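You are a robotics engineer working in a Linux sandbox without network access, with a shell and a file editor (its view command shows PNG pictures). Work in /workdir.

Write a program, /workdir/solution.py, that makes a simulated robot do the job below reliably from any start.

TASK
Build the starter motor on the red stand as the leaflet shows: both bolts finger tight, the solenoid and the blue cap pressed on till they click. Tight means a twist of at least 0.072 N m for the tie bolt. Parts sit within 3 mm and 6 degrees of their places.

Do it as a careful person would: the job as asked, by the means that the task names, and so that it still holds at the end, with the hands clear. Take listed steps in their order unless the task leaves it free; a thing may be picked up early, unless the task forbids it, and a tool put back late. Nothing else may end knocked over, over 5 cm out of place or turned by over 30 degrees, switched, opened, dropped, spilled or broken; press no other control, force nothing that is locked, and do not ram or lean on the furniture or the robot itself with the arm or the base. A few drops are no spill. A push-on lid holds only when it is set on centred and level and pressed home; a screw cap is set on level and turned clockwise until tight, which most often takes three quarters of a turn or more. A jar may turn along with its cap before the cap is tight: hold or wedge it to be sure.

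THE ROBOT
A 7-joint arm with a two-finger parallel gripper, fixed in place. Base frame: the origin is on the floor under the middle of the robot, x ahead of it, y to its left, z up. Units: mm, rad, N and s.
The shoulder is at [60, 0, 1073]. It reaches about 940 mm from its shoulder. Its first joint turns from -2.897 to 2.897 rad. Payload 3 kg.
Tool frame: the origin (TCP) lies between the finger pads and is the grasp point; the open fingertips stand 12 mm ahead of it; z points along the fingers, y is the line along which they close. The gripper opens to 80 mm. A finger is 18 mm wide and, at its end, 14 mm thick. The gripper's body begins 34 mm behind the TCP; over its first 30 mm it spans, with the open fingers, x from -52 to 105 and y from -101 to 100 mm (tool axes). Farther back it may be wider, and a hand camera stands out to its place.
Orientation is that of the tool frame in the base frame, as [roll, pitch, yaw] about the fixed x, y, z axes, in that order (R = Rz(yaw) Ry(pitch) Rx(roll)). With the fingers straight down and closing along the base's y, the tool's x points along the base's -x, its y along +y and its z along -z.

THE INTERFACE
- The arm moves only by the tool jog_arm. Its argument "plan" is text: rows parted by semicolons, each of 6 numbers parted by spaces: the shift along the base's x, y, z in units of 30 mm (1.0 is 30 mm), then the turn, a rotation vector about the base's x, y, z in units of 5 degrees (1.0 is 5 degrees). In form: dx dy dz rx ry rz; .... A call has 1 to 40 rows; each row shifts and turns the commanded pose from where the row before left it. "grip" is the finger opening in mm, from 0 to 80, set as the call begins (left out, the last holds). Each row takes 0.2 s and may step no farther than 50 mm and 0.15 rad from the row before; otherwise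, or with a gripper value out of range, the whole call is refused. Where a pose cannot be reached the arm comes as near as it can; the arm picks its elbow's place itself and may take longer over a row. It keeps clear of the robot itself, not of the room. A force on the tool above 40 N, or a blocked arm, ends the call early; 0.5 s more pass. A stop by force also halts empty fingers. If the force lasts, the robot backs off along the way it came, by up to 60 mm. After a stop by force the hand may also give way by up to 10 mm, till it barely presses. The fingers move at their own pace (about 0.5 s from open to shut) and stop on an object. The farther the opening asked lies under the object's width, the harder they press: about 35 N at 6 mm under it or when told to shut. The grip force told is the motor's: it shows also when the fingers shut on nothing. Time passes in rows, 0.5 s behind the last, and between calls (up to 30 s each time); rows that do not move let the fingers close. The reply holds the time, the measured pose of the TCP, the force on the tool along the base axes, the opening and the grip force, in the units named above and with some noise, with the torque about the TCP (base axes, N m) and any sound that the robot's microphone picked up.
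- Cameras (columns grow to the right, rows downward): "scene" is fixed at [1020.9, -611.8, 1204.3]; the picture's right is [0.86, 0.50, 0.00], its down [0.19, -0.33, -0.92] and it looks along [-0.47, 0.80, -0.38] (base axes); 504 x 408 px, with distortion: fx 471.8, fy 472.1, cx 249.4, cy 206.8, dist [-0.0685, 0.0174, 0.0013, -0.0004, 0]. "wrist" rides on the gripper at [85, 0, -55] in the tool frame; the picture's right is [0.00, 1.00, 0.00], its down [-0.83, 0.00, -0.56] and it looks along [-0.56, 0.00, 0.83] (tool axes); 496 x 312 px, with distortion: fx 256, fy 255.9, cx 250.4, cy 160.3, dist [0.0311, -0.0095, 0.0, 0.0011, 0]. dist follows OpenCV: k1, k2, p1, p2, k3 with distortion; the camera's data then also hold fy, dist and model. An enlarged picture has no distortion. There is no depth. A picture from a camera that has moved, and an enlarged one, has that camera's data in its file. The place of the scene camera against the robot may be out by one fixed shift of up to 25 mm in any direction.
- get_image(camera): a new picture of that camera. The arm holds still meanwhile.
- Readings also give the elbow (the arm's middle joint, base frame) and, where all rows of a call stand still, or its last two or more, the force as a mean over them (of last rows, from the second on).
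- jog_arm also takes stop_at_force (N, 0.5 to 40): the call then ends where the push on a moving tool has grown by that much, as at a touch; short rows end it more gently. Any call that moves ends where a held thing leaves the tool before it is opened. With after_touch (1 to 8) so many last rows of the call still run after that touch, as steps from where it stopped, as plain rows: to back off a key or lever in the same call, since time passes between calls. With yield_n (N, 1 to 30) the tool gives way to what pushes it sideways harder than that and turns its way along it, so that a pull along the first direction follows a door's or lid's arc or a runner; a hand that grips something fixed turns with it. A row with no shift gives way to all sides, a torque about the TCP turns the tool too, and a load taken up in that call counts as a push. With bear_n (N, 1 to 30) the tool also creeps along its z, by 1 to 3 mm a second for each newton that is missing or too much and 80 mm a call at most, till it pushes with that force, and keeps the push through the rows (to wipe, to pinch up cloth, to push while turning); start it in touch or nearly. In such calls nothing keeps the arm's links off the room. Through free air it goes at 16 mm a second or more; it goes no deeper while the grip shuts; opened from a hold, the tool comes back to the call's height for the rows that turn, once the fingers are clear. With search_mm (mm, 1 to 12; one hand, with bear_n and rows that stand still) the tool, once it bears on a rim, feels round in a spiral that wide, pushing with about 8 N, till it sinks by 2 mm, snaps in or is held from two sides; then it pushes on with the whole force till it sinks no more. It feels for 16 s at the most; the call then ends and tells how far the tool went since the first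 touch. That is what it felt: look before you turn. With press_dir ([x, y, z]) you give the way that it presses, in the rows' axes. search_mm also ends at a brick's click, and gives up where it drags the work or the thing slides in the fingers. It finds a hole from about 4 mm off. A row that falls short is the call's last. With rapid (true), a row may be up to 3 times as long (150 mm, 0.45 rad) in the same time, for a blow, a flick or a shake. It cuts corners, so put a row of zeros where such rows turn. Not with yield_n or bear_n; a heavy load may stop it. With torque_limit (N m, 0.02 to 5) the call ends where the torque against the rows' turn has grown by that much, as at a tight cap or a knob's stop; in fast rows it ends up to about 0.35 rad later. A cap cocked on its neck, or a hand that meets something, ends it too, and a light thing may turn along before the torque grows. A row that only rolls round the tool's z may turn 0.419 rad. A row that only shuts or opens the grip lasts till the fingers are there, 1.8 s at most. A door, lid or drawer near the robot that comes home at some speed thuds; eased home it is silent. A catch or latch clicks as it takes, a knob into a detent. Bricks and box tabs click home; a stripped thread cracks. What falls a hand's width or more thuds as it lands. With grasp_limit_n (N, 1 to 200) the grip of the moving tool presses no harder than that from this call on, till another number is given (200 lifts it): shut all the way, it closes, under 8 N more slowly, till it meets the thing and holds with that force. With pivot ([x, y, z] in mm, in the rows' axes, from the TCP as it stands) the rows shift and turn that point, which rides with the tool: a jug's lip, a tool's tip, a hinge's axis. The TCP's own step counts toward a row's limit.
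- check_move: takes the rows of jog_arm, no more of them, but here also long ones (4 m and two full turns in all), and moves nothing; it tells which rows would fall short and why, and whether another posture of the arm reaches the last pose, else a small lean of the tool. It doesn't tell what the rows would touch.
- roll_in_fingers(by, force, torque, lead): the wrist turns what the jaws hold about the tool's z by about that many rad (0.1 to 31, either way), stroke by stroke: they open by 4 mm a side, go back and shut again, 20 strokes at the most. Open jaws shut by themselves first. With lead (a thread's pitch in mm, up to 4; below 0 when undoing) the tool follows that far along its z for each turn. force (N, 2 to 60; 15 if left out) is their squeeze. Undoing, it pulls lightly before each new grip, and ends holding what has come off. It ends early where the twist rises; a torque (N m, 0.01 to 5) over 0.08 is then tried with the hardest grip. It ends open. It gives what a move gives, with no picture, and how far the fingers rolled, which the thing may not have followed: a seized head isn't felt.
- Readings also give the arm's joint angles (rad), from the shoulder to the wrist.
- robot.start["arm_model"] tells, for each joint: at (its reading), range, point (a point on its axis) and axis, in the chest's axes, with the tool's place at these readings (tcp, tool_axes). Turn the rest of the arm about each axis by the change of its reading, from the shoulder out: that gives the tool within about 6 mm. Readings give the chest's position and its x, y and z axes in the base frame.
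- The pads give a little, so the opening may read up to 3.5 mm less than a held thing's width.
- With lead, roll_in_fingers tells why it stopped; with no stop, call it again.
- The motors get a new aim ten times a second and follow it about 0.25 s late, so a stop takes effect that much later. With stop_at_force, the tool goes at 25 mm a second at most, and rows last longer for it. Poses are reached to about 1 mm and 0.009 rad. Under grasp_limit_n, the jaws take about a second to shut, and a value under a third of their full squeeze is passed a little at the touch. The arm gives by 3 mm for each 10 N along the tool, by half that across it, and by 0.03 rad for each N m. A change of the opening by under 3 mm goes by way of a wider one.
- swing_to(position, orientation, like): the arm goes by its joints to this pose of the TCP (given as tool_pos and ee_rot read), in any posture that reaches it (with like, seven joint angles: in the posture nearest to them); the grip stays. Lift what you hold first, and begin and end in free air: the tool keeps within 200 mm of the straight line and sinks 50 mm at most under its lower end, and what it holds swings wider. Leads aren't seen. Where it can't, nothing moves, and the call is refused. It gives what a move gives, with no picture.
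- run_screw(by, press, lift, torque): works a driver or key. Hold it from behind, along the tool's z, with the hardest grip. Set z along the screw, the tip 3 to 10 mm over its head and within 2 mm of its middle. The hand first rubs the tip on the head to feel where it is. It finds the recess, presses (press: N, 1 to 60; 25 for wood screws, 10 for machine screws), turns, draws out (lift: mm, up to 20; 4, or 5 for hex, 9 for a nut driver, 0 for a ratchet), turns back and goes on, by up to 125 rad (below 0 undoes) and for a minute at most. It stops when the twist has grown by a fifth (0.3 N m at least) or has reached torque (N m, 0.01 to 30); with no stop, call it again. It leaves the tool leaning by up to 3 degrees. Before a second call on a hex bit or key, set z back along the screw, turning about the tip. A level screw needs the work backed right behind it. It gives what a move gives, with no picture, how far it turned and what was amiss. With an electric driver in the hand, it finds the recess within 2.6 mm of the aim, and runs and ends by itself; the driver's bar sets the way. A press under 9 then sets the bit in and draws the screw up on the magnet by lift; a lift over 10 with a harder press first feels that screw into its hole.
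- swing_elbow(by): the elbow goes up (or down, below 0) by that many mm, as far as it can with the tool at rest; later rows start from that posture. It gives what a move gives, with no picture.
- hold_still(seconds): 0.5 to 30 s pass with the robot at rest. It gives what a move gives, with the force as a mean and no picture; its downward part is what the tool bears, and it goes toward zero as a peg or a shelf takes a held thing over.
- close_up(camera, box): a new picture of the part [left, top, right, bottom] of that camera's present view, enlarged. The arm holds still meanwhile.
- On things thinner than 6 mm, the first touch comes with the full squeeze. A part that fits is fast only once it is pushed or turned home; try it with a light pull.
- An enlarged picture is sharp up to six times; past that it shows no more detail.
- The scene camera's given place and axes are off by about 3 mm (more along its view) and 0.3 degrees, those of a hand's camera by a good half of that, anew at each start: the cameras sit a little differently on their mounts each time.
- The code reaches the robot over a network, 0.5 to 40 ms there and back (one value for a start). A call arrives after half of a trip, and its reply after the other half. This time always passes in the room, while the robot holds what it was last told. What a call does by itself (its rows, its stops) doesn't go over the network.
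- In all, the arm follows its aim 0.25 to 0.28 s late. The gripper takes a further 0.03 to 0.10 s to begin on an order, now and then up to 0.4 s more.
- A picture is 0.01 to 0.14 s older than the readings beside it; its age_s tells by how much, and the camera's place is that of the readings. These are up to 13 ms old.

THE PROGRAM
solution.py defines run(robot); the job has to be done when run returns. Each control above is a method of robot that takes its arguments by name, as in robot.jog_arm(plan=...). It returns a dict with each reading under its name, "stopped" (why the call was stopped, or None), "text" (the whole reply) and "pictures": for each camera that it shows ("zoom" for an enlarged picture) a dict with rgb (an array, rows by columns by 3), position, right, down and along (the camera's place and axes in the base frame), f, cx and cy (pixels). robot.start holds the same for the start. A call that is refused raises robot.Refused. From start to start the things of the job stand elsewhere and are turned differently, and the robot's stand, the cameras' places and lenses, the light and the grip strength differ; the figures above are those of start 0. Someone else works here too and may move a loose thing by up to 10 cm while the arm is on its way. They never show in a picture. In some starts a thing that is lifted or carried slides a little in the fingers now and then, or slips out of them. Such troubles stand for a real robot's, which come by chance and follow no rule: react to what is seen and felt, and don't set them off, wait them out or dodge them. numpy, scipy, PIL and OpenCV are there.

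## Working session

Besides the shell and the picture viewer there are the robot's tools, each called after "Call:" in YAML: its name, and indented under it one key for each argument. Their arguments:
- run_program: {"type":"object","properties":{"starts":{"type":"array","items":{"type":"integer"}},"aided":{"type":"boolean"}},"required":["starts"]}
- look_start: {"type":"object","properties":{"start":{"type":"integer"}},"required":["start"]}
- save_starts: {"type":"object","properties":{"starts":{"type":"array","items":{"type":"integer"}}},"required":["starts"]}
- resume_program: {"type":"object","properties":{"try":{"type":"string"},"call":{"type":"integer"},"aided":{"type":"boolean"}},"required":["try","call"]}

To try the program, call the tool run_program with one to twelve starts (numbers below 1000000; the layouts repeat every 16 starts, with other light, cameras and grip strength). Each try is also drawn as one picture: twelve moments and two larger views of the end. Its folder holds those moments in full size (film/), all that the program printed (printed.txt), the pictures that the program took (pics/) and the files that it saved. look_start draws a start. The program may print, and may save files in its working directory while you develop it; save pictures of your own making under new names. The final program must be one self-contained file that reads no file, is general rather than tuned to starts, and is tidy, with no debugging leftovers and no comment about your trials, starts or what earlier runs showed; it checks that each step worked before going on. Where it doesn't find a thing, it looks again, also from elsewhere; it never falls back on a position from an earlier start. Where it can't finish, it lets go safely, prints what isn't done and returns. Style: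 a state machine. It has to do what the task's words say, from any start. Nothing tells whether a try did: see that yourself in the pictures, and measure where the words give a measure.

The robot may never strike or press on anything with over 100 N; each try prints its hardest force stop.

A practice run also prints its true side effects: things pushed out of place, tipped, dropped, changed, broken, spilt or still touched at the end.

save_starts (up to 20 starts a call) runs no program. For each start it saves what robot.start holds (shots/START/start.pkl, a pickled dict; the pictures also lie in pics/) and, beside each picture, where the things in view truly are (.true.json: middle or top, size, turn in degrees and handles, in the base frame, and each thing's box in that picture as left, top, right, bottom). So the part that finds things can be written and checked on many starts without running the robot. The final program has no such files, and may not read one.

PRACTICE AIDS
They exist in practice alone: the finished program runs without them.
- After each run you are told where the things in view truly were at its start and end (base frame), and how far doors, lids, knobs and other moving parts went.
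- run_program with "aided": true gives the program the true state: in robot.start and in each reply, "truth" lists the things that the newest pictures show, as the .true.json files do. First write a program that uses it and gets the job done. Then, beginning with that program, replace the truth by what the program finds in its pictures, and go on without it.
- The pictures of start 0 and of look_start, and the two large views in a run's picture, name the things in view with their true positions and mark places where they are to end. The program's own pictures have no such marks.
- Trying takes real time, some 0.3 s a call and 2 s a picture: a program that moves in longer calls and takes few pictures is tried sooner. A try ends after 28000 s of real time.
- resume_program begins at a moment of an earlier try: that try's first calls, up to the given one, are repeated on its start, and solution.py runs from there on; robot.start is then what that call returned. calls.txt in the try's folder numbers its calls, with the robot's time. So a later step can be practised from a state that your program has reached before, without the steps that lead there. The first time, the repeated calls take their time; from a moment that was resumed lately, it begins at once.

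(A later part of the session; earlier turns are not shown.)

```bash
cd /workdir && cat src/d_arm.py src/e_bench.py
```

```text
# ---------------------------------------------------------------------------- the arm

SHOULDER = np.array([60.0, 0.0, 1073.0])
FINGERS_DOWN = np.diag([-1.0, 1.0, -1.0, 1.0])
CAMERA_SQUINT = 34.3    # between the fingers and the hand camera's axis
SETTLING_ROWS = 3
PAD_MIDDLE = 3          # ahead of the TCP


def attitude(heading, tilt=0.0):
    """The hand with its camera facing the heading and its fingers tilted that way from plumb."""
    return turn('z', heading) @ turn('y', -tilt) @ FINGERS_DOWN


def bearing_of(point):
    return np.degrees(np.arctan2(point[1] - SHOULDER[1], point[0] - SHOULDER[0]))


def heading_of(hand):
    """The hand's heading, counted so that the last joint's stop is never crossed."""
    middle = bearing_of(hand[:3, 3]) + 45
    return middle + wrap(np.degrees(np.arctan2(-hand[0, 1], hand[1, 1])) - middle)


def reach_left(hand):
    """How much farther the arm could stretch at this pose; below 0 where it cannot get there."""
    if not -100 < heading_of(hand) - bearing_of(hand[:3, 3]) < 190:
        return -100
    way = apply(hand, (0, 0, -207)) - SHOULDER
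    along = way @ hand[:3, 2]
    stretch = np.hypot(along, np.sqrt(way @ way - along ** 2) - 88)
    return min(708 - stretch, stretch - 230)


def finger_boxes(opening):
    inner = opening / 2
    return [box(-half, half, inner + near, inner + far, back, front, yaw)
            for half, near, far, back, front in ((9, 0, 14.5, -7, 12), (10.5, 7, 21, -16, -7),
                                                 (10.5, 12, 27, -34, -16))
            for yaw in (0, 180)]


def blend(start, goal, share):
    """The hand's pose that share of the way from start to goal."""
    swing = heading_of(goal) - heading_of(start)
    rest = rotation_between(start, turn('z', -swing) @ goal)
    pose = turn('z', swing * share) @ twist(np.r_[0, 0, 0, rest * share]) @ start
    pose[:3, 3] = start[:3, 3] + (goal - start)[:3, 3] * share
    return pose


def rows_needed(start, goal, step):
    swing = heading_of(goal) - heading_of(start)
    angle = abs(np.radians(swing)) + norm(rotation_between(start, turn('z', -swing) @ goal))
    return max(norm((goal - start)[:3, 3]) / step, angle / 0.11, 1e-6)


def rows_along(corners, step):
    """Poses along the lines through the corners, eased at both ends if the steps are long."""
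    marks = np.cumsum([0, *(rows_needed(*pair, step) for pair in itertools.pairwise(corners))])
    count = int(marks[-1]) + 1
    speeds = np.r_[0.3, 0.7, np.ones(count - 1), 0.7, 0.3] if step > 10 and count > 1 else np.ones(count)
    places = np.interp(np.cumsum(speeds[:-1]) / speeds.sum() * marks[-1], marks, np.arange(len(marks)))
    return [blend(*corners[int(place):int(place) + 2], place % 1) for place in places] + [corners[-1]]


def stepped(pose, row):
    """The pose after a shift along the base axes and a turn about them."""
    result = twist(row) @ pose
    result[:3, 3] = pose[:3, 3] + row[:3]
    return result


def row_between(start, end):
    return np.r_[end[:3, 3] - start[:3, 3], rotation_between(start, end)]


def nearest_on_path(poses, pose):
    between = [stepped(start, share * row_between(start, end))
               for start, end in itertools.pairwise(poses) for share in np.linspace(0, 1, 11)]
    return min(between, key=lambda other: norm(row_between(other, pose) * (1, 1, 1, 50, 50, 50)))


class Arm:
    """Moves the hand. It keeps track of the pose aimed at, which the arm meets only roughly."""

    def __init__(self, robot):
        self.robot = robot
        self.aim, self.samples, self.sounds = None, 0, ''
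        self.note(robot.hold_still(seconds=0.5), disturbed=True)

    def note(self, reply, path=(), disturbed=False):
        self.reply = reply
        self.pose = shift(*reply['tool_pos']) @ turn('xyz', np.degrees(reply['ee_rot']))
        self.force = np.array(reply['ft_force'])
        self.opening = reply['gripper_width']
        self.sounds += f' {reply.get("heard") or ""}'.rstrip()
        if reply['stopped'] and "row's line" in reply['text'] and path:
            self.aim = nearest_on_path(path, self.pose)
        elif disturbed or reply['stopped'] or norm(self.pose[:3, 3] - self.aim[:3, 3]) > 15:
            self.aim, self.samples = self.pose.copy(), 0
        elif norm(self.force) < 5:
            self.samples = min(self.samples + 1, 12)
            self.aim = stepped(self.aim, row_between(self.aim, self.pose) / self.samples)
        return reply['stopped']

    def follow(self, poses, **options):
        """Runs through the poses, a row each. Returns why it stopped early, if it did."""
        for first in range(0, len(poses), 40):
            path = [self.aim, *poses[first:first + 40]]
            rows = [row_between(*pair) / np.repeat((30, np.radians(5)), 3) for pair in itertools.pairwise(path)]
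            plan = '; '.join(' '.join(f'{value:.5f}' for value in row) for row in rows)
            self.aim = path[-1]
            if self.note(self.robot.jog_arm(plan=plan, **options), path):
                break
        return self.reply['stopped']

    def move(self, *goals, step=35.0, **options):
        legs = [rows_along(ends, step) for ends in itertools.pairwise((self.aim, *goals))]
        return self.follow(sum(legs, []) + [goals[-1]] * SETTLING_ROWS, **options)

    def align(self, goal):
        """Goes to a near goal and corrects what the readings show to be missing sideways."""
        for _ in range(4):
            if self.move(goal):
                break
            miss = self.pose[:2, 3] - goal[:2, 3]
            if norm(miss) < 0.55:
                break
            self.aim = shift(*(0.6 * miss)) @ goal
        return self.reply['stopped']

    def rise(self, by, step=35.0, **options):
        return self.move(shift(z=by) @ self.aim, step=step, **options)

    def grip(self, opening, **options):
        self.follow([self.aim] * 2, grip=float(np.clip(opening, 0, 80)), **options)

    def feel(self, seconds=0.5):
        self.note(self.robot.hold_still(seconds=seconds))
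        return self.force


class HandCamera:
    def __init__(self, robot, arm):
        self.robot, self.arm = robot, arm
        self.whole = Picture(robot.get_image(camera='wrist')['pictures']['wrist'])
        self.on_hand = inv(arm.pose) @ self.whole.told
        self.mount = np.eye(4)

    def shoot(self, points, most=6.0):
        """An enlarged picture that just holds the points, as far as they are in view."""
        size = np.array(self.whole.rgb.shape[1::-1], float)
        in_camera = apply(inv(self.arm.pose @ self.on_hand @ self.mount), np.reshape(points, (-1, 3)))
        pixels = np.clip(self.whole.pixels(in_camera), 0, size)
        most = min(most, 8 * max(in_camera[:, 2].mean(), 50) / self.whole.f)
        extent = size * np.clip((np.ptp(pixels, axis=0) / size).max() * 1.03, 1 / most, 0.98)
        corner = np.clip((pixels.min(0) + pixels.max(0) - extent) / 2, 0, size - extent)
        reply = self.robot.close_up(camera='wrist', box=[round(v) for v in (*corner, *(corner + extent))])
        fingers = (finger_boxes(self.arm.opening), self.arm.pose)
        return Picture(reply['pictures']['zoom'], self.mount, [fingers])

    def viewpoint(self, target, heading, slant, distance, off_axis=8):
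        """The hand's pose from which the target is seen at this slant from plumb."""
        hand = attitude(heading, slant + off_axis - CAMERA_SQUINT)
        eye = np.asarray(target) - attitude(heading, slant)[:3, 2] * distance
        return shift(*(eye - apply(hand, self.on_hand[:3, 3]))) @ hand


# ---------------------------------------------------------------------------- the bench

def box_points(solids, gap):
    """Points on the faces of boxes."""
    found = []
    for solid in solids:
        low, high = np.r_[solid.corners.min(0), solid.foot], np.r_[solid.corners.max(0), solid.top]
        grid = np.array(list(itertools.product(
            *(np.linspace(a, b, int((b - a) / gap) + 2) for a, b in zip(low, high)))))
        found.append(grid[((grid == low) | (grid == high)).any(1)])
    return np.vstack(found)


# The hand's body, the box on its back, the camera, the camera's stalk and the wrist.
HAND_POINTS = box_points([box(-21, 21, -102, 102, -100, -34), box(-52, -21, -19, 19, -100, -56),
                          box(74, 118, -16, 16, -95, -52), box(21, 74, -7, 7, -105, -72),
                          box(-45, 45, -95, 105, -170, -100)], 7)


@cache
def finger_points(opening):
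    return box_points(finger_boxes(opening), 3)


class Bench:
    """What is known of the bench and the things on it."""
    X_RANGE, Y_RANGE = (-520, 660), (-260, 340)     # the part that is searched, in the stand's frame

    def __init__(self, stand):
        self.stand, self.block, self.hue = stand, None, None
        self.chart = Chart(stand, self.X_RANGE, self.Y_RANGE)
        self.clutter, self.loose, self.fitted = [], [], []

    @property
    def height(self):
        return self.stand[2, 3]

    def fixtures(self):
        found = [([*STAND, STAND_FOOT], self.stand)]
        return found if self.block is None else [*found, (BLOCK, self.block)]

    def solids_near(self, point, distance, but=None):
        """What stands around a point, as (solids, pose)."""
        things = [(t.kind.solids, t.pose) for t in self.loose + self.fitted if t is not but]
        near = [([s for s in solids if s.distance(apply(inv(pose), point)) < distance], pose)
                for solids, pose in self.fixtures() + things]
        return [(solids, pose) for solids, pose in near if solids]

    def obstacles_near(self, point, distance, but=None):
        return [*self.solids_near(point, distance, but), (self.clutter, self.chart.frame)]

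    def floors_at(self, point):
        """The heights of the surfaces on which a thing may stand there, the highest first."""
        found = [self.height]
        for solid, pose in ((STAND_FOOT, self.stand), (STAND[-1], self.stand), (BLOCK[0], self.block)):
            if pose is not None and solid.distance(np.r_[apply(inv(pose), point)[:2], solid.top - 1]) < 0:
                found.append(self.height + solid.top)
        return found[::-1]

    def relief(self, margin, but=None):
        """A function that gives the height of whatever stands within margin of points."""
        hulls = [apply(inv(self.chart.frame) @ pose, hull)
                 for solids, pose in self.solids_near(self.stand[:3, 3], np.inf, but)
                 for solid in solids for hull in solid.hulls()]
        heights = np.zeros(self.chart.size[::-1], np.float32)
        for hull in sorted(hulls, key=lambda hull: hull[:, 2].max()):
            cv2.fillConvexPoly(heights, cv2.convexHull(hull[:, :2].round().astype(np.int32)), hull[:, 2].max())
        heights = cv2.dilate(heights, cv2.getStructuringElement(cv2.MORPH_ELLIPSE, (2 * margin + 1,) * 2))
        for solid in self.clutter:
            cv2.fillConvexPoly(heights, solid.corners.astype(np.int32), solid.top)

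        def height_at(points):
            cells = np.clip(apply(inv(self.chart.frame), points)[..., :2], 0, self.chart.size - 1).astype(int)
            return self.height + heights[cells[..., 1], cells[..., 0]]
        return height_at

    def crowding(self, hand, opening, obstacles):
        """The cost of the hand's nearness to other things at this pose; over 100 if it touches."""
        cost = 0.0
        for points, margin in ((finger_points(opening), 5), (HAND_POINTS, 16)):
            points = apply(hand, points)
            gaps = [points[:, 2].min() - self.height]
            for solids, pose in obstacles:
                local = apply(inv(pose), points)
                gaps += [solid.distance(local).min() for solid in solids]
            shortfall = np.maximum(1 - np.array(gaps) / margin, 0)
            cost += (margin * shortfall ** 2 + 100 * (shortfall > 1.02)).sum()
        return cost

    def hue_fits(self, pictures, thing):
        body = thing.kind.solids[0]
        points = np.vstack([circle(0.85 * r, z) for r, z in body.section if r > body.radius / 2])
        hues = [np.median(sample(p.hues, p.project(apply(thing.pose, points))), 0) for p in pictures]
        allowed = 0.14 + 0.2 * norm(thing.kind.hue) ** 2
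        return min(norm(hue - self.hue - thing.kind.hue) for hue in hues) < allowed

    def views_of(self, pictures, thing):
        """The pictures that hold the thing, the nearest first."""
        views = [p for p in pictures if p.holds(p.project(thing.middle), 10)]
        return sorted(views, key=lambda p: norm(p.eye - thing.middle))

    def candidates(self, pictures, kind, score, count):
        for value, pose in self.chart.peaks(score, count + 5):
            if not kind.rests_at:
                pose[2, 3] = self.floors_at(pose[:3, 3])[0]
            thing = Thing(kind, pose @ shift(z=kind.rests_at))
            views = self.views_of(pictures, thing)[:3]
            if value > 0.22 and views and (kind is ARMATURE or self.hue_fits(views, thing)):
                yield find_upright(views, kind, thing.pose, 4, 1.5)

    def find_block(self, pictures):
        """Finds the wooden block by the armature that stands in it."""
        circles = [(r, z + ARMATURE.rests_at) for r, z in ARMATURE.marks]
        score, = self.chart.circle_scores(pictures, [circles])
        for _, pose in self.chart.peaks(score, 6):
            views = self.views_of(pictures, Thing(ARMATURE, pose @ shift(45, -35)))[:3]
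            if views:
                pose = search(views, BLOCK, pose, 5, np.arange(-12, 13, 2), gap=4)
                pose = fit(views, BLOCK, pose, (3, 3, 0, 0, 0, 0.03), 3, (2, 1.2, 0.8))
                if likeness(views, BLOCK, pose, 3) > 0.4:
                    self.block = pose
                    self.loose += [Thing(ARMATURE, pose @ shift(z=ARMATURE.rests_at)),
                                   *(Thing(BOLT, pose @ shift(x, 0, BOLT.rests_at)) for x in BOLT_HOLES)]
                    return

    def find_things(self, pictures, wanted):
        """Adds those of the wanted parts (a list of kinds) that stand in the pictures."""
        kinds = [kind for kind in KINDS if kind in wanted]
        scores = self.chart.circle_scores(pictures, [[(r, z + k.rests_at) for r, z in k.marks] for k in kinds])
        found = [thing for kind, score in zip(kinds, scores)
                 for thing in self.candidates(pictures, kind, score, wanted.count(kind))]
        wanted = list(wanted)
        for thing in sorted(found, key=lambda thing: -thing.score):
            room = 0.6 * thing.kind.solids[0].radius
            if thing.kind in wanted and thing.score > 0.35 and not self.solids_near(thing.middle, room):
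                wanted.remove(thing.kind)
                self.loose.append(thing)

    def find_clutter(self, pictures):
        """Takes whatever else covers the back of the bench for an obstacle."""
        bare, covered = np.zeros((2, *self.chart.size[::-1]), np.float32)
        for picture in pictures:
            known = np.zeros(picture.rgb.shape[:2], np.uint8)
            shapes = [thing.bounds(5) for thing in self.loose]
            shapes += [apply(pose, box_points([s], 500)) for solids, pose in picture.screens
                       for s in solids if isinstance(s, Prism)]
            for points in shapes:
                if (picture.scale_at(points) < picture.f).all():
                    cv2.fillConvexPoly(known, cv2.convexHull(picture.project(points).astype(np.int32)), 1)
            wooden = norm(cv2.blur(picture.hues, (5, 5)) - self.hue, axis=2) < 0.09
            layers = (np.dstack([wooden, ~wooden]) * (1 - known[..., None])).astype(np.float32)
            patch, valid, first = self.chart.lay(picture, layers)
            laid = self.chart.paste(patch * valid[..., None], first)
            bare, covered = bare + laid[..., 0], covered + laid[..., 1]
        mask = (covered > 3 * bare + 0.5).astype(np.uint8)
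        mask[:100 - self.Y_RANGE[0]] = 0
        mask = cv2.morphologyEx(mask, cv2.MORPH_OPEN, np.ones((11, 11)))
        contours, _ = cv2.findContours(mask, cv2.RETR_EXTERNAL, cv2.CHAIN_APPROX_SIMPLE)
        self.clutter = [Prism(cv2.convexHull(cv2.approxPolyDP(contour, 3, True))[:, 0], 0, 260)
                        for contour in contours if cv2.contourArea(contour) > 2500]


# ---------------------------------------------------------------------------- planning

def grip_on(kind, heading, tilt):
    """The hand's pose in the part's frame."""
    t = np.radians(tilt)
    height = kind.tips + (12 - PAD_MIDDLE) * np.cos(t) + 9 * abs(np.sin(t))
    return shift(z=height) @ attitude(heading, tilt) @ shift(z=-PAD_MIDDLE)


def posture_cost(hand):
    spare = min(reach_left(hand), reach_left(shift(z=100) @ hand))
    return (1000 * (spare < 0) + max(0, 25 - spare) / 10
            + ((heading_of(hand) - bearing_of(hand[:3, 3]) - 10) / 70) ** 2)


@dataclass
class Grasp:
    cost: float
    grip: np.ndarray = None     # the hand's pose in the part's frame
    opening: float = 0          # of the fingers as they come down
    place: np.ndarray = None    # the part's pose on its seat


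def plan_grasp(bench, thing, seat):
    """The grasp that serves best both for taking a standing part and for setting it on its seat."""
    kind = thing.kind
    around_part, around_seat = (bench.obstacles_near(apply(pose, (0, 0, kind.tips)), 180, but=thing)
                                for pose in (thing.pose, seat))

    @cache
    def placing_cost(heading, tilt):
        hand = seat @ grip_on(kind, heading, tilt)
        cost = posture_cost(hand)
        return cost if cost >= 1000 else cost + bench.crowding(hand, kind.width + 6, around_seat)

    headings = [flat + side for flat in kind.flats for side in (-90, 90)] or range(0, 360, 15)
    options = sorted((posture_cost(thing.pose @ grip_on(kind, heading, tilt)) + abs(tilt) / 8 + (tilt / 25) ** 2,
                      heading, tilt) for heading in headings for tilt in (0, 10, 20, 30, 40, 50, -15, -30))
    best = Grasp(1000)
    for cost, heading, tilt in options:
        grip = grip_on(kind, heading, tilt)
        for opening, total in ((kind.width + 14, cost), (kind.width + 6, cost + 2)):
            if total < best.cost:
                total += bench.crowding(thing.pose @ grip, opening, around_part)
            if total < best.cost:
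                placing, yaw = min((placing_cost((heading + yaw) % 360, tilt), yaw)
                                   for yaw in range(0, 360, kind.period if kind.keyed else 15))
                if total + placing < best.cost:
                    best = Grasp(total + placing, grip, opening, seat @ turn('z', yaw))
    return best


def at_height(pose, z):
    return shift(z=z - pose[2, 3]) @ pose


def lowest_heights(relief, track, points):
    """For each pose of the hand: the TCP's height at which these points of it would just touch."""
    placed = np.array([apply(at_height(pose, 0), points) for pose in track])
    return (relief(placed) - placed[..., 2]).max(1)


def high_route(bench, start, goal):
    """The corners of a way for the empty hand: up, over everything, and down."""
    track = [start, *rows_along((start, goal), 10)]
    points = np.vstack([HAND_POINTS[::3], finger_points(0)[::9], finger_points(80)[::9]])
    level = lowest_heights(bench.relief(15), track, points).max() + 15
    if norm((goal - start)[:2, 3]) > 90:
        level = max(level, bench.height + 130)
    return [at_height(end, level) for end in (start, goal) if end[2, 3] < level] + [goal]


def low_route(bench, start, goal, part, held):
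    """The corners of a way on which a carried part would fall least far."""
    relief = bench.relief(12, but=part)
    points = np.vstack([HAND_POINTS[::3], finger_points(part.kind.width)[::9], Thing(part.kind, held).bounds(0)])
    way = (goal - start)[:3, 3]
    across = np.cross(way, (0, 0, 1)) / max(norm(way[:2]), 150)
    routes = []
    for aside, where in [(0, 0.5), *itertools.product((-150, -100, -50, 50, 100, 150), (0.2, 0.5, 0.8))]:
        corner = shift(*across * aside) @ blend(start, goal, where)
        track = [start, *rows_along((start, corner, goal), 10)]
        heights = lowest_heights(relief, track, points) + 12
        heights = np.maximum(heights[1:], heights[:-1])
        route = [at_height(end, z) for z, ends in zip(heights, itertools.pairwise(track)) for end in ends]
        over_bench = apply(inv(bench.stand), corner[:3, 3])[1] > -170
        if not aside or over_bench and min(map(reach_left, route[::3])) > 0:
            routes.append(((heights - start[2, 3] + 25).sum() + 5 * abs(np.diff(heights)).sum(), route))
    return [start, *min(routes, key=lambda route: route[0])[1], goal]
```

```bash
cd /workdir && cat src/f_job.py
```

```text
# ---------------------------------------------------------------------------- the job

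def polar(bearing, radius, z):
    return apply(shift(*SHOULDER[:2]) @ turn('z', bearing), (radius, 0, z))


class Trouble(Exception):
    """The job cannot go on."""


class Job:
    """The state machine. Each state is a method that returns the next state."""

    def __init__(self, robot):
        self.robot = robot
        self.arm = Arm(robot)
        self.camera = HandCamera(robot, self.arm)
        self.steps = list(LEAFLET)
        self.tries = Counter()
        self.bench = self.part = self.grasp = None
        self.held = None    # the part's pose in the hand

    def run(self, state):
        try:
            while state:
                state = state()
        except (Trouble, self.robot.Refused) as trouble:
            self.give_up(trouble)

    # ------------------------------------------------------------------------ helpers

    @property
    def step(self):
        return self.steps[0]

    @property
    def seat(self):
        seat = self.bench.stand @ shift(*self.step.seat)
        if self.step.kind is PLANET:
            carrier = self.bench.fitted[1].pose
            seat[:3, 3] = min(apply(carrier, [(*pin, 54) for pin in PINS]), key=lambda pin: norm(pin - seat[:3, 3]))
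        return seat

    def again(self, state, why, most):
        self.tries[why] += 1
        if self.tries[why] > most:
            raise Trouble(why)
        return state

    def travel(self, goal, opening):
        """Takes the empty hand to the goal. The fingers move only once they are clear."""
        route = high_route(self.bench, self.arm.aim, goal)
        if len(route) > 1 and route[0][2, 3] > self.arm.aim[2, 3] and abs(opening - self.arm.opening) > 1:
            self.arm.move(route.pop(0))
        if self.arm.move(*route, grip=float(opening)):
            raise Trouble('the arm met something on its way')

    def look_at(self, thing, heading, slant, distance):
        """Brings the camera to bear on a thing, from as near to this side as the arm allows."""
        views = [(abs(aside) / 30 + more / 10, self.camera.viewpoint(thing.neck[:3, 3], heading + aside, slant + more, distance))
                 for aside in range(-180, 180, 20) for more in (0, 10, 20, 30)]
        obstacles = self.bench.obstacles_near(thing.middle, 300)
        for _, view in sorted(views, key=lambda view: view[0]):
            if reach_left(view) > 5 and self.bench.crowding(view, 80, obstacles) < 1:
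                return self.travel(view, 80)
        raise Trouble(f'there is no view of the {thing.kind.name}')

    def shoot(self, thing, margin=8, but=None):
        """A picture of a thing that knows what else may hide it."""
        picture = self.camera.shoot(thing.bounds(margin))
        picture.screens += self.bench.solids_near(thing.middle, 130, but or thing)
        return picture

    def refit(self, pictures, thing, span=1.6):
        """Finds a part again that stands about where it was, and returns its likeness."""
        kind = thing.kind
        spins = kind.period and not kind.keyed
        yaws = np.arange(0, kind.period, 2.5) if spins else np.arange(-12, 13, 2) if kind.keyed else (0,)
        thing.pose = search(pictures, kind.solids, thing.pose, span, yaws)
        lean = 0.01 * (kind is not BOLT)
        thing.pose = fit(pictures, kind.solids, thing.pose, (1, 1, 1, lean, lean, 0.05 * bool(kind.period)), about=thing.neck)
        return likeness(pictures, kind.solids, thing.pose)

    def straddle(self, bolt):
        """Sets the open fingers plumb around a bolt's head."""
        head = apply(bolt.pose, (0, 0, BOLT.tips + 12.5))
        hand = min((shift(*head) @ attitude(yaw_of(bolt.pose) + 30 + 60 * k) for k in range(6)), key=posture_cost)
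        self.travel(shift(z=15) @ hand, 18)
        if self.arm.move(hand, step=3, stop_at_force=5) or self.arm.align(hand):
            raise Trouble("the fingers did not get around a bolt's head")

    def roll(self, bolt, turns, torque):
        """Turns a bolt in. Returns whether the twist rose to the torque, and how far the fingers rolled."""
        reply = self.robot.roll_in_fingers(by=float(2 * np.pi * turns), force=20, torque=torque, lead=BOLT_PITCH)
        self.arm.note(reply, disturbed=True)
        return 'torque asked' in (reply['stopped'] or ''), reply['fingers rolled'] / (2 * np.pi)

    # ------------------------------------------------------------------------ states

    def find_stand(self):
        scene = Picture(self.robot.get_image(camera='scene')['pictures']['scene'])
        for place in red_patches(scene) + red_patches(self.camera.whole):
            self.arm.move(self.camera.viewpoint(place, bearing_of(place), 18, 380), grip=80)
            picture = self.camera.shoot(place, 1.7)
            chart = Chart(shift(*place[:2], BENCH_HEIGHT), (-160, 160), (-160, 160))
            scores = chart.circle_scores([picture], [((31, 72), (26, 75), (19.4, 75)), ((23, 72), (15, 75), (11.4, 76))])
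            (_, motor), (_, solenoid) = (chart.peaks(score, 1)[0] for score in scores)
            apart = (solenoid - motor)[:2, 3]
            if abs(norm(apart) - SOLENOID_X) < 5:
                self.bench = Bench(motor @ turn('z', np.degrees(np.arctan2(apart[1], apart[0]))))
                return self.calibrate
        return self.again(self.find_stand, 'the red stand was not found', 2)

    def calibrate(self):
        stand = self.bench.stand
        middle = apply(stand, (20, 0, 65))
        corners = apply(stand, list(itertools.product((-36, 84), (-50, 50), (60, 77))))
        pictures = []
        for aside, slant, distance in ((0, 15, 300), (-80, 25, 200), (0, 50, 280), (0, 60, 170), (0, 10, 150), (80, 25, 200), (165, 15, 200)):
            self.arm.move(self.camera.viewpoint(middle, bearing_of(middle) + aside, slant, distance))
            pictures.append(self.camera.shoot(corners, 6 if pictures else 1.7))
        stand, self.camera.mount = fit_mount(pictures, STAND, stand)
        if likeness(pictures, STAND, stand) < 0.58:
            self.camera.mount = np.eye(4)
            return self.again(self.find_stand, 'the housing on the stand was not recognised', 2)
        self.bench = Bench(stand)
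        self.bench.hue = np.median(pictures[0].hues.reshape(-1, 2), 0)
        return self.survey

    def survey(self):
        bench, pictures = self.bench, []
        sweep = self.tries['parts are missing']
        middle, radii = ((590, (410, 600, 820)), (760, (580, 760, 950)))[sweep % 2]
        self.arm.rise(max(bench.height + 330 - self.arm.aim[2, 3], 0))
        for bearing in bearing_of(bench.stand[:3, 3]) + 5 * sweep + np.arange(84, -85, -14):
            view = self.camera.viewpoint(polar(bearing, middle, bench.height), bearing, 14 + 4 * sweep, 465, 0)
            targets = [polar(bearing, radius, bench.height) for radius in radii]
            targets = [t for t in targets if (abs(apply(inv(bench.stand), t)[:2] - (60, 0)) < (620, 340)).all()]
            if targets and apply(inv(bench.stand), view[:3, 3])[0] > -450:
                self.arm.move(view, grip=80)
                pictures += [self.camera.shoot(target, 2.5) for target in targets]
        if bench.block is None:
            bench.find_block(pictures)
        for picture in pictures:
            picture.screens += bench.fixtures()
        missing = Counter(step.kind for step in self.steps) - Counter(thing.kind for thing in bench.loose)
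        bench.find_things(pictures, list(missing.elements()))
        if not bench.clutter:
            bench.find_clutter(pictures)
        if len(bench.loose) < len(self.steps):
            return self.again(self.survey, 'parts are missing', 3)
        return self.choose

    def choose(self):
        """Picks the next part, and checks that those around its way still stand where they did."""
        bench = self.bench
        plans = [(plan_grasp(bench, thing, self.seat), thing) for thing in bench.loose if thing.kind is self.step.kind]
        self.grasp, self.part = min(plans, key=lambda plan: plan[0].cost)
        if self.grasp.grip is None:
            raise Trouble(f'the {self.part.kind.name} is out of reach')
        return self.locate

    def locate(self):
        part, kind = self.part, self.part.kind
        self.look_at(part, heading_of(part.pose @ self.grasp.grip), 22, 160 + kind.height - kind.tips)
        self.views = [self.shoot(part)]
        seen = find_upright(self.views, kind, part.pose, 6)
        if kind in (ARMATURE, BOLT):
            seen.pose = fit(self.views, kind.solids, seen.pose, (2, 2, 0, 0.03, 0.03, 0.05 * bool(kind.period)),
                            reaches=(2.4, 2, 1.5, 1, 0.6, 0.3), about=seen.neck)
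        if likeness(self.views, kind.solids, seen.pose) < 0.3:
            return self.lose
        part.pose = seen.pose
        self.grasp = plan_grasp(self.bench, part, self.seat)
        return self.choose if self.grasp.grip is None else self.approach

    def approach(self):
        part, kind = self.part, self.part.kind
        self.travel(shift(z=kind.height - kind.tips + 15) @ part.pose @ self.grasp.grip, self.grasp.opening)
        self.views.append(self.shoot(part, 5))
        lean = 0.03 * (lean_of(part.pose) > 0.01)
        pose = fit(self.views, kind.solids, part.pose, (2, 2, 0.2, lean, lean, 0.05 * bool(kind.period)), about=part.neck)
        if likeness(self.views[-1:], kind.solids, pose) < 0.18:
            return self.again(self.locate, 'the part was not where it had been seen', 4)
        part.pose = pose
        return self.take

    def take(self):
        arm, part, kind = self.arm, self.part, self.part.kind
        hand = part.pose @ self.grasp.grip
        arm.align(shift(z=kind.height - kind.tips + 5) @ hand)
        if arm.move(hand, step=3, stop_at_force=5):
            return self.back_off
        arm.grip(0)
        if not -4.5 < arm.opening - kind.width < 3:
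            return self.back_off
        hand, pictures = arm.pose, [self.shoot(part, 6)]
        across = hand[:3, 1]
        pose = shift(*across * ((hand - part.neck)[:3, 3] @ across)) @ part.pose
        pose = search(pictures, kind.solids, pose, 1.2, np.arange(-9, 10, 1.5) if kind is PLANET else (0,),
                      np.array([across, 0.4 * np.cross(across, (0, 0, 1))]))
        pose = fit(pictures, kind.solids, pose, (0.4, 0.5, 0.3, 0.01, 0.01, 0.03 * bool(kind.period)), about=Thing(kind, pose).neck)
        self.held, part.score = inv(hand) @ pose, likeness(pictures, kind.solids, pose)
        sunk = self.bench.relief(1, but=part)(pose[:3, 3]) - pose[2, 3]
        if sunk > 3:
            arm.move(shift(*pose[:3, 2] * (sunk + 3)) @ arm.aim, step=6)
        return self.carry

    def back_off(self):
        self.arm.grip(self.grasp.opening)
        self.arm.rise(self.part.kind.height - self.part.kind.tips + 15, step=6)
        return self.again(self.locate, 'the part could not be gripped', 4)

    def lose(self):
        self.held = None
        self.bench.loose.remove(self.part)
        self.tries['parts are missing'] = 0
        return self.again(self.survey, 'the part was lost', 5)

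    def carry(self):
        arm = self.arm
        goal = shift(z=self.part.kind.entry + 8) @ self.grasp.place @ inv(self.held)
        if self.holds():
            route = rows_along(low_route(self.bench, arm.aim, goal, self.part, self.held), 22)
            if arm.follow(route + [goal] * SETTLING_ROWS) and self.holds():
                raise Trouble('the arm met something on its way')
        return self.check_grip if self.holds() else self.lose

    def holds(self):
        return self.arm.opening > 3

    def check_grip(self):
        """Sees how the part lies in the fingers now."""
        kind, hand = self.part.kind, self.arm.pose
        carried = Thing(kind, hand @ self.held)
        pictures = [self.shoot(carried, 12, but=self.part)]
        freedom = (0.4, 0.4, 0.3, 0.01, 0.01, 0.02 * bool(kind.period))
        pose = fit(pictures, kind.solids, carried.pose, freedom, about=carried.neck)
        score = likeness(pictures, kind.solids, pose)
        if score < 0.75 * self.part.score:
            for tilt in range(-12, 13, 3):
                trial = Thing(kind, search(pictures, kind.solids, hand @ turn('y', tilt) @ self.held, 9,
                                           axes=np.array([(0, 0, 1), 0.4 * np.cross(hand[:3, 1], (0, 0, 1))])))
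                trial.pose = fit(pictures, kind.solids, trial.pose, (1, 0.4, 1, 0.01, 0.03, freedom[5]), 1.5, about=hand)
                if (value := likeness(pictures, kind.solids, trial.pose, 1.5) - 0.05) > score:
                    pose, score = trial.pose, value
            likeness(pictures, kind.solids, pose)
        self.held = inv(hand) @ pose
        return self.insert

    def insert(self):
        arm, kind = self.arm, self.part.kind
        home = shift(z=self.step.proud) @ self.grasp.place @ inv(self.held)
        left = kind.entry + 4 - self.step.proud
        arm.align(shift(z=left) @ home)
        for _ in range(5):
            heights = [left]
            while heights[-1] > (1.5 if kind is CAN else -5):
                heights.append(heights[-1] - (3 if 6 < heights[-1] < left - 8 else 1))
            touched = arm.follow([shift(z=height - left) @ arm.aim for height in heights[1:]], stop_at_force=8)
            before = left = arm.pose[2, 3] - home[2, 3]
            if left < 1.2 or not touched or not self.holds():
                break
            arm.follow([arm.aim] * 4, bear_n=10, search_mm=3, press_dir=[0, 0, -1])
            left = arm.pose[2, 3] - home[2, 3]
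            if left < 2 or before - left < 0.7:
                break
        if not self.holds():
            self.part.pose, self.held = shift(z=self.step.proud) @ self.grasp.place, None
            return self.inspect
        if left > 2.5:
            arm.rise(kind.entry + 8 - self.step.proud - left, step=5)
            return self.again(self.check_grip, 'the part would not go in', 4)
        return self.release

    def release(self):
        arm, part = self.arm, self.part
        part.pose, self.held = shift(z=self.step.proud) @ self.grasp.place, None
        arm.grip(part.kind.width + 6)
        arm.rise(part.kind.height - part.kind.tips + 15, step=5)
        return self.inspect

    def inspect(self):
        part, kind = self.part, self.part.kind
        pictures = [self.shoot(part)]
        self.look_at(part, heading_of(self.arm.aim) + 50, 22, 130 + kind.height - kind.tips)
        pictures.append(self.shoot(part))
        if self.refit(pictures, part) < 0.25:
            return self.lose
        off = inv(self.seat) @ part.pose
        turned = abs(wrap(yaw_of(off), kind.period)) if kind.keyed else 0
        if norm(off[:2, 3]) > 2.5 or off[2, 3] > self.step.proud + 1.6 or max(turned, lean_of(off)) > 3.5:
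            return self.again(self.locate, 'the part does not sit right', 3)
        return {'screw': self.run_down, 'press': self.press}.get(self.step.fastening, self.tick_off)

    def run_down(self):
        """Screws a bolt in till just short of the bracket, which one tight bolt alone would tip."""
        bolt = self.part
        gap = (inv(self.seat) @ bolt.pose)[2, 3]
        if gap < 0.6:
            return self.tighten if self.bench.fitted[-1].kind is BOLT else self.tick_off
        self.straddle(bolt)
        _, turns = self.roll(bolt, min((gap - 0.25) / BOLT_PITCH, 4), 0.08)
        self.arm.rise(18, step=6)
        pictures = [self.shoot(bolt)]
        trials = [Thing(BOLT, shift(z=-sunk) @ bolt.pose) for sunk in np.arange(turns * BOLT_PITCH, -0.5, -1)]
        bolt.pose = max(trials, key=lambda trial: self.refit(pictures, trial, 0.6)).pose
        return self.again(self.run_down, 'the bolt does not go in', 7)

    def tighten(self):
        """Tightens the two bolts in turn, till neither gives any more."""
        done = self.tries['the bolts do not come tight']
        torque = (0.06, 0.15)[done] if done < 2 else 0.11
        firm = done >= 2
        for bolt in (self.bench.fitted[-1], self.part):
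            self.straddle(bolt)
            reached, turns = self.roll(bolt, 0.3 if done == 1 else 0.6, torque)
            firm = firm and reached and turns < 0.05
            self.arm.rise(18, step=6)
            self.refit([self.shoot(bolt)], bolt, 0.6)
        return self.tick_off if firm else self.again(self.tighten, 'the bolts do not come tight', 6)

    def press(self):
        """Presses on the part with the shut fingertips till it clicks."""
        arm, part = self.arm, self.part
        if not self.clicked():
            rise = part.kind.height - part.kind.tips
            hand = shift(*(part.pose - self.grasp.place)[:3, 3]) @ shift(z=rise) @ self.grasp.place @ self.grasp.grip
            self.travel(shift(z=8) @ hand, 0)
            if arm.rise(-28, step=1.2, stop_at_force=4):
                arm.rise(-7, step=1.5)
            arm.rise(25, step=5)
        return self.tick_off if self.clicked() else self.again(self.locate, 'the part does not click', 3)

    def clicked(self):
        return 'snap' in self.arm.sounds or 'click' in self.arm.sounds

    def tick_off(self):
        self.bench.loose.remove(self.part)
        self.bench.fitted.append(self.part)
        self.steps.pop(0)
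        self.tries.clear()
        self.arm.sounds = ''
        return self.choose if self.steps else self.finish

    def finish(self):
        self.arm.rise(80)
        print('The starter motor is built.')

    def give_up(self, trouble):
        print('Not done:', trouble, self.step.kind.name)


def run(robot):
    job = Job(robot)
    job.run(job.find_stand)
```

```bash
cd /workdir && cat dev/t_log.py dev/resume.py dev/l.sh dev/v.py dev/build.sh; cat dev/show.py; nproc; free -g
```

```text
# ======== development tail: logging, snapshots, resuming
import pickle as _pk, time as _t, traceback as _tb, base64 as _b64, zlib as _z, re as _re
RESUME = None
STOP_AT = None
def _six(T): return ' '.join(f'{v:.2f}' for v in np.r_[T[:3,3],np.degrees(Rotation.from_matrix(T[:3,:3]).as_euler('xyz'))])
class _Log:
    n=0; pic=0; state=''; job=None; f=None; snaps={}; pics=[]; truth=None
def _say(*a):
    print(*a,file=_Log.f,flush=True)
class _Proxy:
    def __init__(s,r): s._r=r; s.start=r.start; s.Refused=r.Refused
    def __getattr__(s,name):
        fn=getattr(s._r,name)
        def call(**k):
            _Log.n+=1
            r=fn(**k)
            if r.get('truth'): _Log.truth=r['truth']
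            if 'tool_pos' in r and name not in('get_image',) and (_Log.state not in('survey','calibrate','find_stand') or r['stopped']):
                kk={a:b for a,b in k.items() if a!='plan'}
                extra=[l for l in r['text'].split('\n') if not _re.match(r'(time_s|tool_pos|ee_rot|ft_force|wrist_torque|gripper_width|grip_force|joint angles|joints allow|mean force|elbow|chest|$)',l)]
                _say(f"    #{_Log.n} {name} {k.get('plan','').count(';')+1} {kk} t={r['time_s']} p={r['tool_pos']} F={r['ft_force']} w={r['gripper_width']} g={r['grip_force']}",' | '.join(extra).replace('the force on the tool changed by as much as was asked; the commanded pose now lies on the row\'s line, as far along as the tool got','TOUCH').replace('the commanded pose is now the measured one','RESET')[:600])
            return r
        return call
_like=likeness
def likeness(pictures,solids,pose,gap=0.8):
    v=_like(pictures,solids,pose,gap); j=_Log.job
    if _Log.state not in('survey','find_stand') and gap<1.4:
        for p in pictures:
            if not hasattr(p,'num'):
                p.num=len(_Log.pics); _Log.pics.append(dict(jpg=cv2.imencode('.png',p.rgb)[1],f=p.f,middle=p.middle,pose=p.pose,told=p.told,hand=p.screens[0][1] if p.screens else None,w=getattr(p,'w',80),state=_Log.state,n=_Log.n,fits=[]))
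            _Log.pics[p.num]['fits'].append((next((k.name for k in KINDS if k.solids is solids),'stand'),pose))
        _say(f'  see {[p.num for p in pictures]} {v:.2f} stand[{_six(inv(j.bench.stand)@pose)}]', f'grip[{_six(inv(j.arm.pose)@pose@j.grasp.grip)}]' if j.held is not None else '')
    return v
_shoot=HandCamera.shoot
def _sh(s,*a,**k):
    p=_shoot(s,*a,**k); p.w=s.arm.opening; return p
HandCamera.shoot=_sh
_note=Arm.note
def _nt(s,reply,*a,**k):
    aim=s.aim; r=_note(s,reply,*a,**k)
    if aim is not None: _Log.errs.append((_Log.n,_Log.state,bool(r),aim,s.pose,s.aim))
    return r
Arm.note=_nt; _Log.errs=[]
_again=Job.again
def _ag(s,state,why,most):
    _say('  AGAIN',why); return _again(s,state,why,most)
Job.again=_ag
def _enc(o):
    if isinstance(o,Kind): return ('K',o.name)
    if isinstance(o,Thing): return ('T',id(o),{k:_enc(v) for k,v in vars(o).items()})
    if isinstance(o,Grasp): return ('G',dict(vars(o)))
    if isinstance(o,Prism): return ('P',o.corners,o.foot,o.top)
    if isinstance(o,list): return [_enc(x) for x in o]
    return o.copy() if isinstance(o,np.ndarray) else o
def _dec(o,memo):
    if isinstance(o,list): return [_dec(x,memo) for x in o]
    if isinstance(o,tuple) and isinstance(o[0],str):
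        if o[0]=='K': return next(k for k in KINDS if k.name==o[1])
        if o[0]=='T': return memo.setdefault(o[1],Thing(**{k:_dec(v,memo) for k,v in o[2].items()}))
        if o[0]=='G': return Grasp(**o[1])
        if o[0]=='P': return Prism(*o[1:])
    return o
def _snap(j):
    b=j.bench
    return dict(state=_Log.state,steps=len(j.steps),aim=j.arm.aim,mount=j.camera.mount,stand=b.stand,
        bench={k:_enc(v) for k,v in vars(b).items() if k not in('chart','stand')},job={k:_enc(getattr(j,k)) for k in('part','grasp','held')})
def _wrap(name):
    fn=getattr(Job,name)
    def state(s):
        _Log.state=name
        if s.bench: _Log.snaps[_Log.n]=_snap(s)
        _say(f'{name.upper()} {s.step.kind.name if s.steps else ""} call={_Log.n} cpu={_t.process_time():.0f} real={_t.time()-_Log.t0:.0f}')
        if STOP_AT and STOP_AT==(name,len(s.steps)): return None
        if name=='approach': _say(f'  grasp cost {s.grasp.cost:.1f} tilt {180-lean_of(s.grasp.grip):.0f} open {s.grasp.opening}')
        return fn(s)
    setattr(Job,name,state)
_names=list(vars(Job)); 
for _n in _names[_names.index('find_stand'):_names.index('give_up')]:
    if getattr(Job,_n).__code__.co_argcount==1 and _n not in('holds','clicked'): _wrap(_n)
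def run(robot):
    _Log.f=open('log.txt','w'); _Log.t0=_t.time()
    try:
        if RESUME: _Log.n=RESUME[0]
        j=_Log.job=Job(_Proxy(robot)); first='find_stand'
        if RESUME:
            d=_pk.loads(_z.decompress(_b64.b64decode(RESUME[1]))); memo={}
            j.steps=j.steps[-d['steps']:]; j.arm.aim=d['aim']; j.arm.samples=6; j.camera.mount=d['mount']; j.bench=Bench(d['stand']); first=RESUME[2] or d['state']
            for k,v in d['bench'].items(): setattr(j.bench,k,_dec(v,memo))
            for k,v in d['job'].items(): setattr(j,k,_dec(v,memo))
        j.run(getattr(j,first))
    except Exception:
        print(_tb.format_exc()[-900:]); _say(_tb.format_exc())
    _say(f'END left={len(_Log.job.steps)} call={_Log.n} cpu={_t.process_time():.0f} real={_t.time()-_Log.t0:.0f}')
    _pk.dump(dict(snaps=_Log.snaps,pics=_Log.pics,errs=_Log.errs),open('log.pkl','wb'))
"""resume.py RUN START CALL [state] [stopstate stepsleft]: builds solution.py that goes on from that snapshot"""
import sys,pickle,zlib,base64,subprocess,glob
run,start,call=map(int,sys.argv[1:4]); st=sys.argv[4] if len(sys.argv)>4 and sys.argv[4]!='-' else None
d=pickle.load(open(glob.glob(f'/workdir/runs/{run:03d}_start{start}*/log.pkl')[0],'rb'))['snaps'][call]
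subprocess.run('/workdir/dev/build.sh dev/t_log.py',shell=True)
s=open('/workdir/solution.py').read()
s=s.replace('RESUME = None',f'RESUME = ({call},{base64.b64encode(zlib.compress(pickle.dumps(d)))!r},{st!r})')
if len(sys.argv)>5: s=s.replace('STOP_AT = None',f'STOP_AT = ({sys.argv[5]!r},{sys.argv[6]})')
open('/workdir/solution.py','w').write(s); print(d['state'],d['steps'])
#!/bin/bash
grep -E 'see|LOCATE|TIGHTEN|roll_in|stopped|AGAIN|cost|heard|Error|END' /workdir/runs/$(printf %03d $1)_start$2/log.txt | sed -e 's/jog_arm//; s/stopped in row//; s/ g=[0-9.]*//; s/ t=[0-9.]*//; s/the tool went since the first touch/went/; s/it sank and bears again, or is held from two sides/SANK/; s/{[^}]*search[^}]*}/SEARCH/;s/{.stop_at_force.: \([0-9]*\)}/F\1/' | cut -c1-${3:-170}
"""v.py RUN START pic numbers... [-r raw] : pictures with fitted outlines"""
from lib import *
def pics(run,start):
    D=load2(run,start); out=[]
    for d in D['pics']:
        T=d['told']; p=Picture(dict(rgb=cv2.imdecode(d['jpg'],1),f=d['f'],cx=d['middle'][0],cy=d['middle'][1],position=T[:3,3],right=T[:3,0],down=T[:3,1],along=T[:3,2]),inv(T)@d['pose'],[(finger_boxes(d['w']),d['hand'])] if d['hand'] is not None else [])
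        p.d=d; out.append(p)
    return D,out
KN={k.name:k for k in KINDS}
def sol(n): return KN[n].solids if n in KN else STAND
if __name__=='__main__':
    a=sys.argv[1:]; raw='-r' in a; big='-b' in a; a=[int(x) for x in a if x not in('-r','-b')]
    D,P=pics(a[0],a[1]); sel=a[2:]
    ims=[overlay(P[i],[] if raw else [(sol(n),T) for n,T in P[i].d['fits'][-1:]],2 if big else 1,gap=1.2) for i in sel]
    mont(ims,min(len(ims),2 if big else 3 if len(ims)<10 else 4),labels=[f"{i} {P[i].d['state']}" for i in sel])
#!/bin/bash
# build.sh [tail file]: joins the sources (and a development tail) into solution.py
cd /workdir; cat src/[a-z]_*.py $@ > solution.py; python3 -m py_compile solution.py
import pickle, cv2, numpy as np, glob
def load(n): return pickle.load(open(glob.glob(f'/workdir/runs/{n:03d}_*/log.pkl')[0],'rb'))
def mont(ims,cols=3,out='/workdir/tmp/m.png',labels=None,sc=1):
    ims=[np.ascontiguousarray(i) for i in ims]
    if sc!=1: ims=[cv2.resize(i,None,fx=sc,fy=sc,interpolation=cv2.INTER_CUBIC if sc>1 else cv2.INTER_AREA) for i in ims]
    ims=[i if i.ndim==3 else np.dstack([i]*3) for i in ims]
    H=max(i.shape[0] for i in ims);W=max(i.shape[1] for i in ims)
    rows=(len(ims)+cols-1)//cols
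    o=np.zeros((rows*H,cols*W,3),np.uint8)
    for k,i in enumerate(ims):
        i=i.copy()
        cv2.putText(i,str(labels[k]) if labels is not None else str(k),(3,14),0,0.45,(255,255,0),1)
        o[k//cols*H:k//cols*H+i.shape[0],k%cols*W:k%cols*W+i.shape[1]]=i
    cv2.imwrite(out,o[:,:,::-1])
2
               total        used        free      shared  buff/cache   available
Mem:               3           0           3           0           0           3
Swap:              0           0           0
```

```bash
cd /workdir && dev/build.sh dev/t_log.py
```

```text
(no output)
```

Call:
run_program:
  starts: [4,17,25]

```text
start 4: the program ran to its end; ended at 1583 s after 570 calls; force stops 0; side effects: none; picture: runs/023_start4/film.png
truly, at the start (base frame, mm): pinion drive middle [279.0, 438.0, 770.0], turned 33.0 degrees; planet carrier middle [109.0, 668.0, 772.0], turned -124.0 degrees; planet gear middle [192.0, 336.0, 746.0], turned 162.0 degrees; planet gear middle [457.0, 586.0, 746.0], turned 75.0 degrees; planet gear middle [242.0, 394.0, 746.0], turned 163.0 degrees; ring gear middle [555.0, 389.0, 762.0], turned 144.0 degrees; bearing disc middle [485.0, 235.0, 746.0], turned 152.0 degrees; rewound armature middle [229.0, 682.0, 822.0], turned -45.0 degrees; field yoke middle [519.0, 477.0, 774.0], turned -45.0 degrees; brush ring middle [626.0, 46.0, 748.0], turned 52.0 degrees; rear bracket middle [320.0, 257.0, 754.0], turned -49.0 degrees; solenoid core middle [522.0, 309.0, 768.0], turned 20.0 degrees; return spring middle [255.0, 595.0, 802.0], turned -68.0 degrees; tie bolt middle [270.0, 643.0, 818.0], turned -45.0 degrees; tie bolt middle [303.0, 610.0, 818.0], turned -45.0 degrees; solenoid can middle [516.0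, 112.0, 781.0], turned -178.0 degrees
truly, at the end (base frame, mm): ring gear middle [385.0, 434.0, 834.0], turned 84.0 degrees; field yoke middle [386.0, 434.0, 886.0], turned -43.0 degrees; rear bracket middle [385.0, 434.0, 934.0], turned -45.0 degrees; tie bolt middle [412.0, 461.0, 875.0], turned -50.0 degrees; tie bolt middle [359.0, 409.0, 875.0], turned -79.0 degrees; solenoid can middle [425.0, 395.0, 853.0], turned -46.0 degrees; dust cap middle [386.0, 434.0, 946.0], turned 4.0 degrees; leaflet middle [652.0, 616.0, 873.0], turned -48.0 degrees
The starter motor is built.

start 17: the program ran to its end; ended at 677 s after 336 calls; force stops 0; side effects: none; picture: runs/023_start17/film.png
truly, at the start (base frame, mm): pinion drive middle [506.0, 253.0, 770.0], turned 87.0 degrees; planet carrier middle [625.0, 257.0, 772.0], turned 17.0 degrees; planet gear middle [590.0, 323.0, 746.0], turned -98.0 degrees; planet gear middle [521.0, 71.0, 746.0], turned 21.0 degrees; planet gear middle [508.0, 187.0, 746.0], turned -126.0 degrees; ring gear middle [815.0, -189.0, 762.0], turned -11.0 degrees; bearing disc middle [777.0, -50.0, 746.0], turned 155.0 degrees; rewound armature middle [744.0, 370.0, 822.0], turned -90.0 degrees; field yoke middle [674.0, -83.0, 774.0], turned -163.0 degrees; brush ring middle [502.0, -115.0, 748.0], turned 74.0 degrees; rear bracket middle [794.0, 160.0, 754.0], turned -131.0 degrees; solenoid core middle [581.0, -35.0, 768.0], turned -176.0 degrees; return spring middle [679.0, 278.0, 802.0], turned -103.0 degrees; tie bolt middle [746.0, 314.0, 818.0], turned -90.0 degrees; tie bolt middle [746.0, 266.0, 818.0], turned -90.0 degrees; solenoid can middle [543.0, -314.0, 781.0], turned 89.0 degrees
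truly, at the end (base frame, mm): ring gear middle [680.0, 85.0, 835.0], turned 4.0 degrees; rewound armature middle [680.0, 85.0, 893.0], turned -135.0 degrees; field yoke middle [680.0, 85.0, 886.0], turned -148.0 degrees; rear bracket middle [680.0, 85.0, 935.0], turned -97.0 degrees; solenoid core middle [581.0, -35.0, 768.0], turned -176.0 degrees; return spring middle [679.0, 278.0, 802.0], turned -103.0 degrees; tie bolt middle [746.0, 314.0, 818.0], turned -90.0 degrees; tie bolt middle [746.0, 266.0, 818.0], turned -90.0 degrees; solenoid can middle [543.0, -314.0, 781.0], turned 89.0 degrees; dust cap middle [621.0, -270.0, 747.0], turned -143.0 degrees; leaflet middle [968.0, 62.0, 873.0], turned -90.0 degrees
Not done: the part does not sit right rear bracket

start 25: the program ran to its end; ended at 1460 s after 665 calls; force stops 0; side effects: none; picture: runs/023_start25/film.png
truly, at the start (base frame, mm): pinion drive middle [334.0, 663.0, 770.0], turned 30.0 degrees; planet carrier middle [150.0, 523.0, 772.0], turned 136.0 degrees; planet gear middle [332.0, 440.0, 746.0], turned 142.0 degrees; planet gear middle [68.0, 709.0, 746.0], turned -57.0 degrees; planet gear middle [475.0, 657.0, 746.0], turned 54.0 degrees; ring gear middle [578.0, 362.0, 762.0], turned 66.0 degrees; bearing disc middle [325.0, 269.0, 746.0], turned 6.0 degrees; rewound armature middle [194.0, 788.0, 822.0], turned -45.0 degrees; field yoke middle [699.0, 147.0, 774.0], turned -178.0 degrees; brush ring middle [576.0, 507.0, 748.0], turned -156.0 degrees; rear bracket middle [216.0, 454.0, 754.0], turned 97.0 degrees; solenoid core middle [496.0, 151.0, 768.0], turned 29.0 degrees; return spring middle [222.0, 676.0, 802.0], turned -70.0 degrees;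 tie bolt middle [234.0, 750.0, 818.0], turned -45.0 degrees; tie bolt middle [268.0, 716.0, 818.0], turned -45.0 degrees; solenoid can middle [419.0, 395.0, 781.0], turned 49.0 degrees
truly, at the end (base frame, mm): ring gear middle [350.0, 541.0, 834.0], turned 97.0 degrees; field yoke middle [350.0, 540.0, 886.0], turned -132.0 degrees; rear bracket middle [351.0, 541.0, 934.0], turned 135.0 degrees; solenoid core middle [390.0, 501.0, 822.0], turned 134.0 degrees; return spring middle [268.0, 576.0, 745.0], turned -123.0 degrees; tie bolt middle [324.0, 515.0, 875.0], turned -53.0 degrees; tie bolt middle [376.0, 567.0, 875.0], turned -60.0 degrees; solenoid can middle [419.0, 395.0, 781.0], turned 49.0 degrees; dust cap middle [363.0, 341.0, 747.0], turned 15.0 degrees
Not done: parts are missing return spring
```

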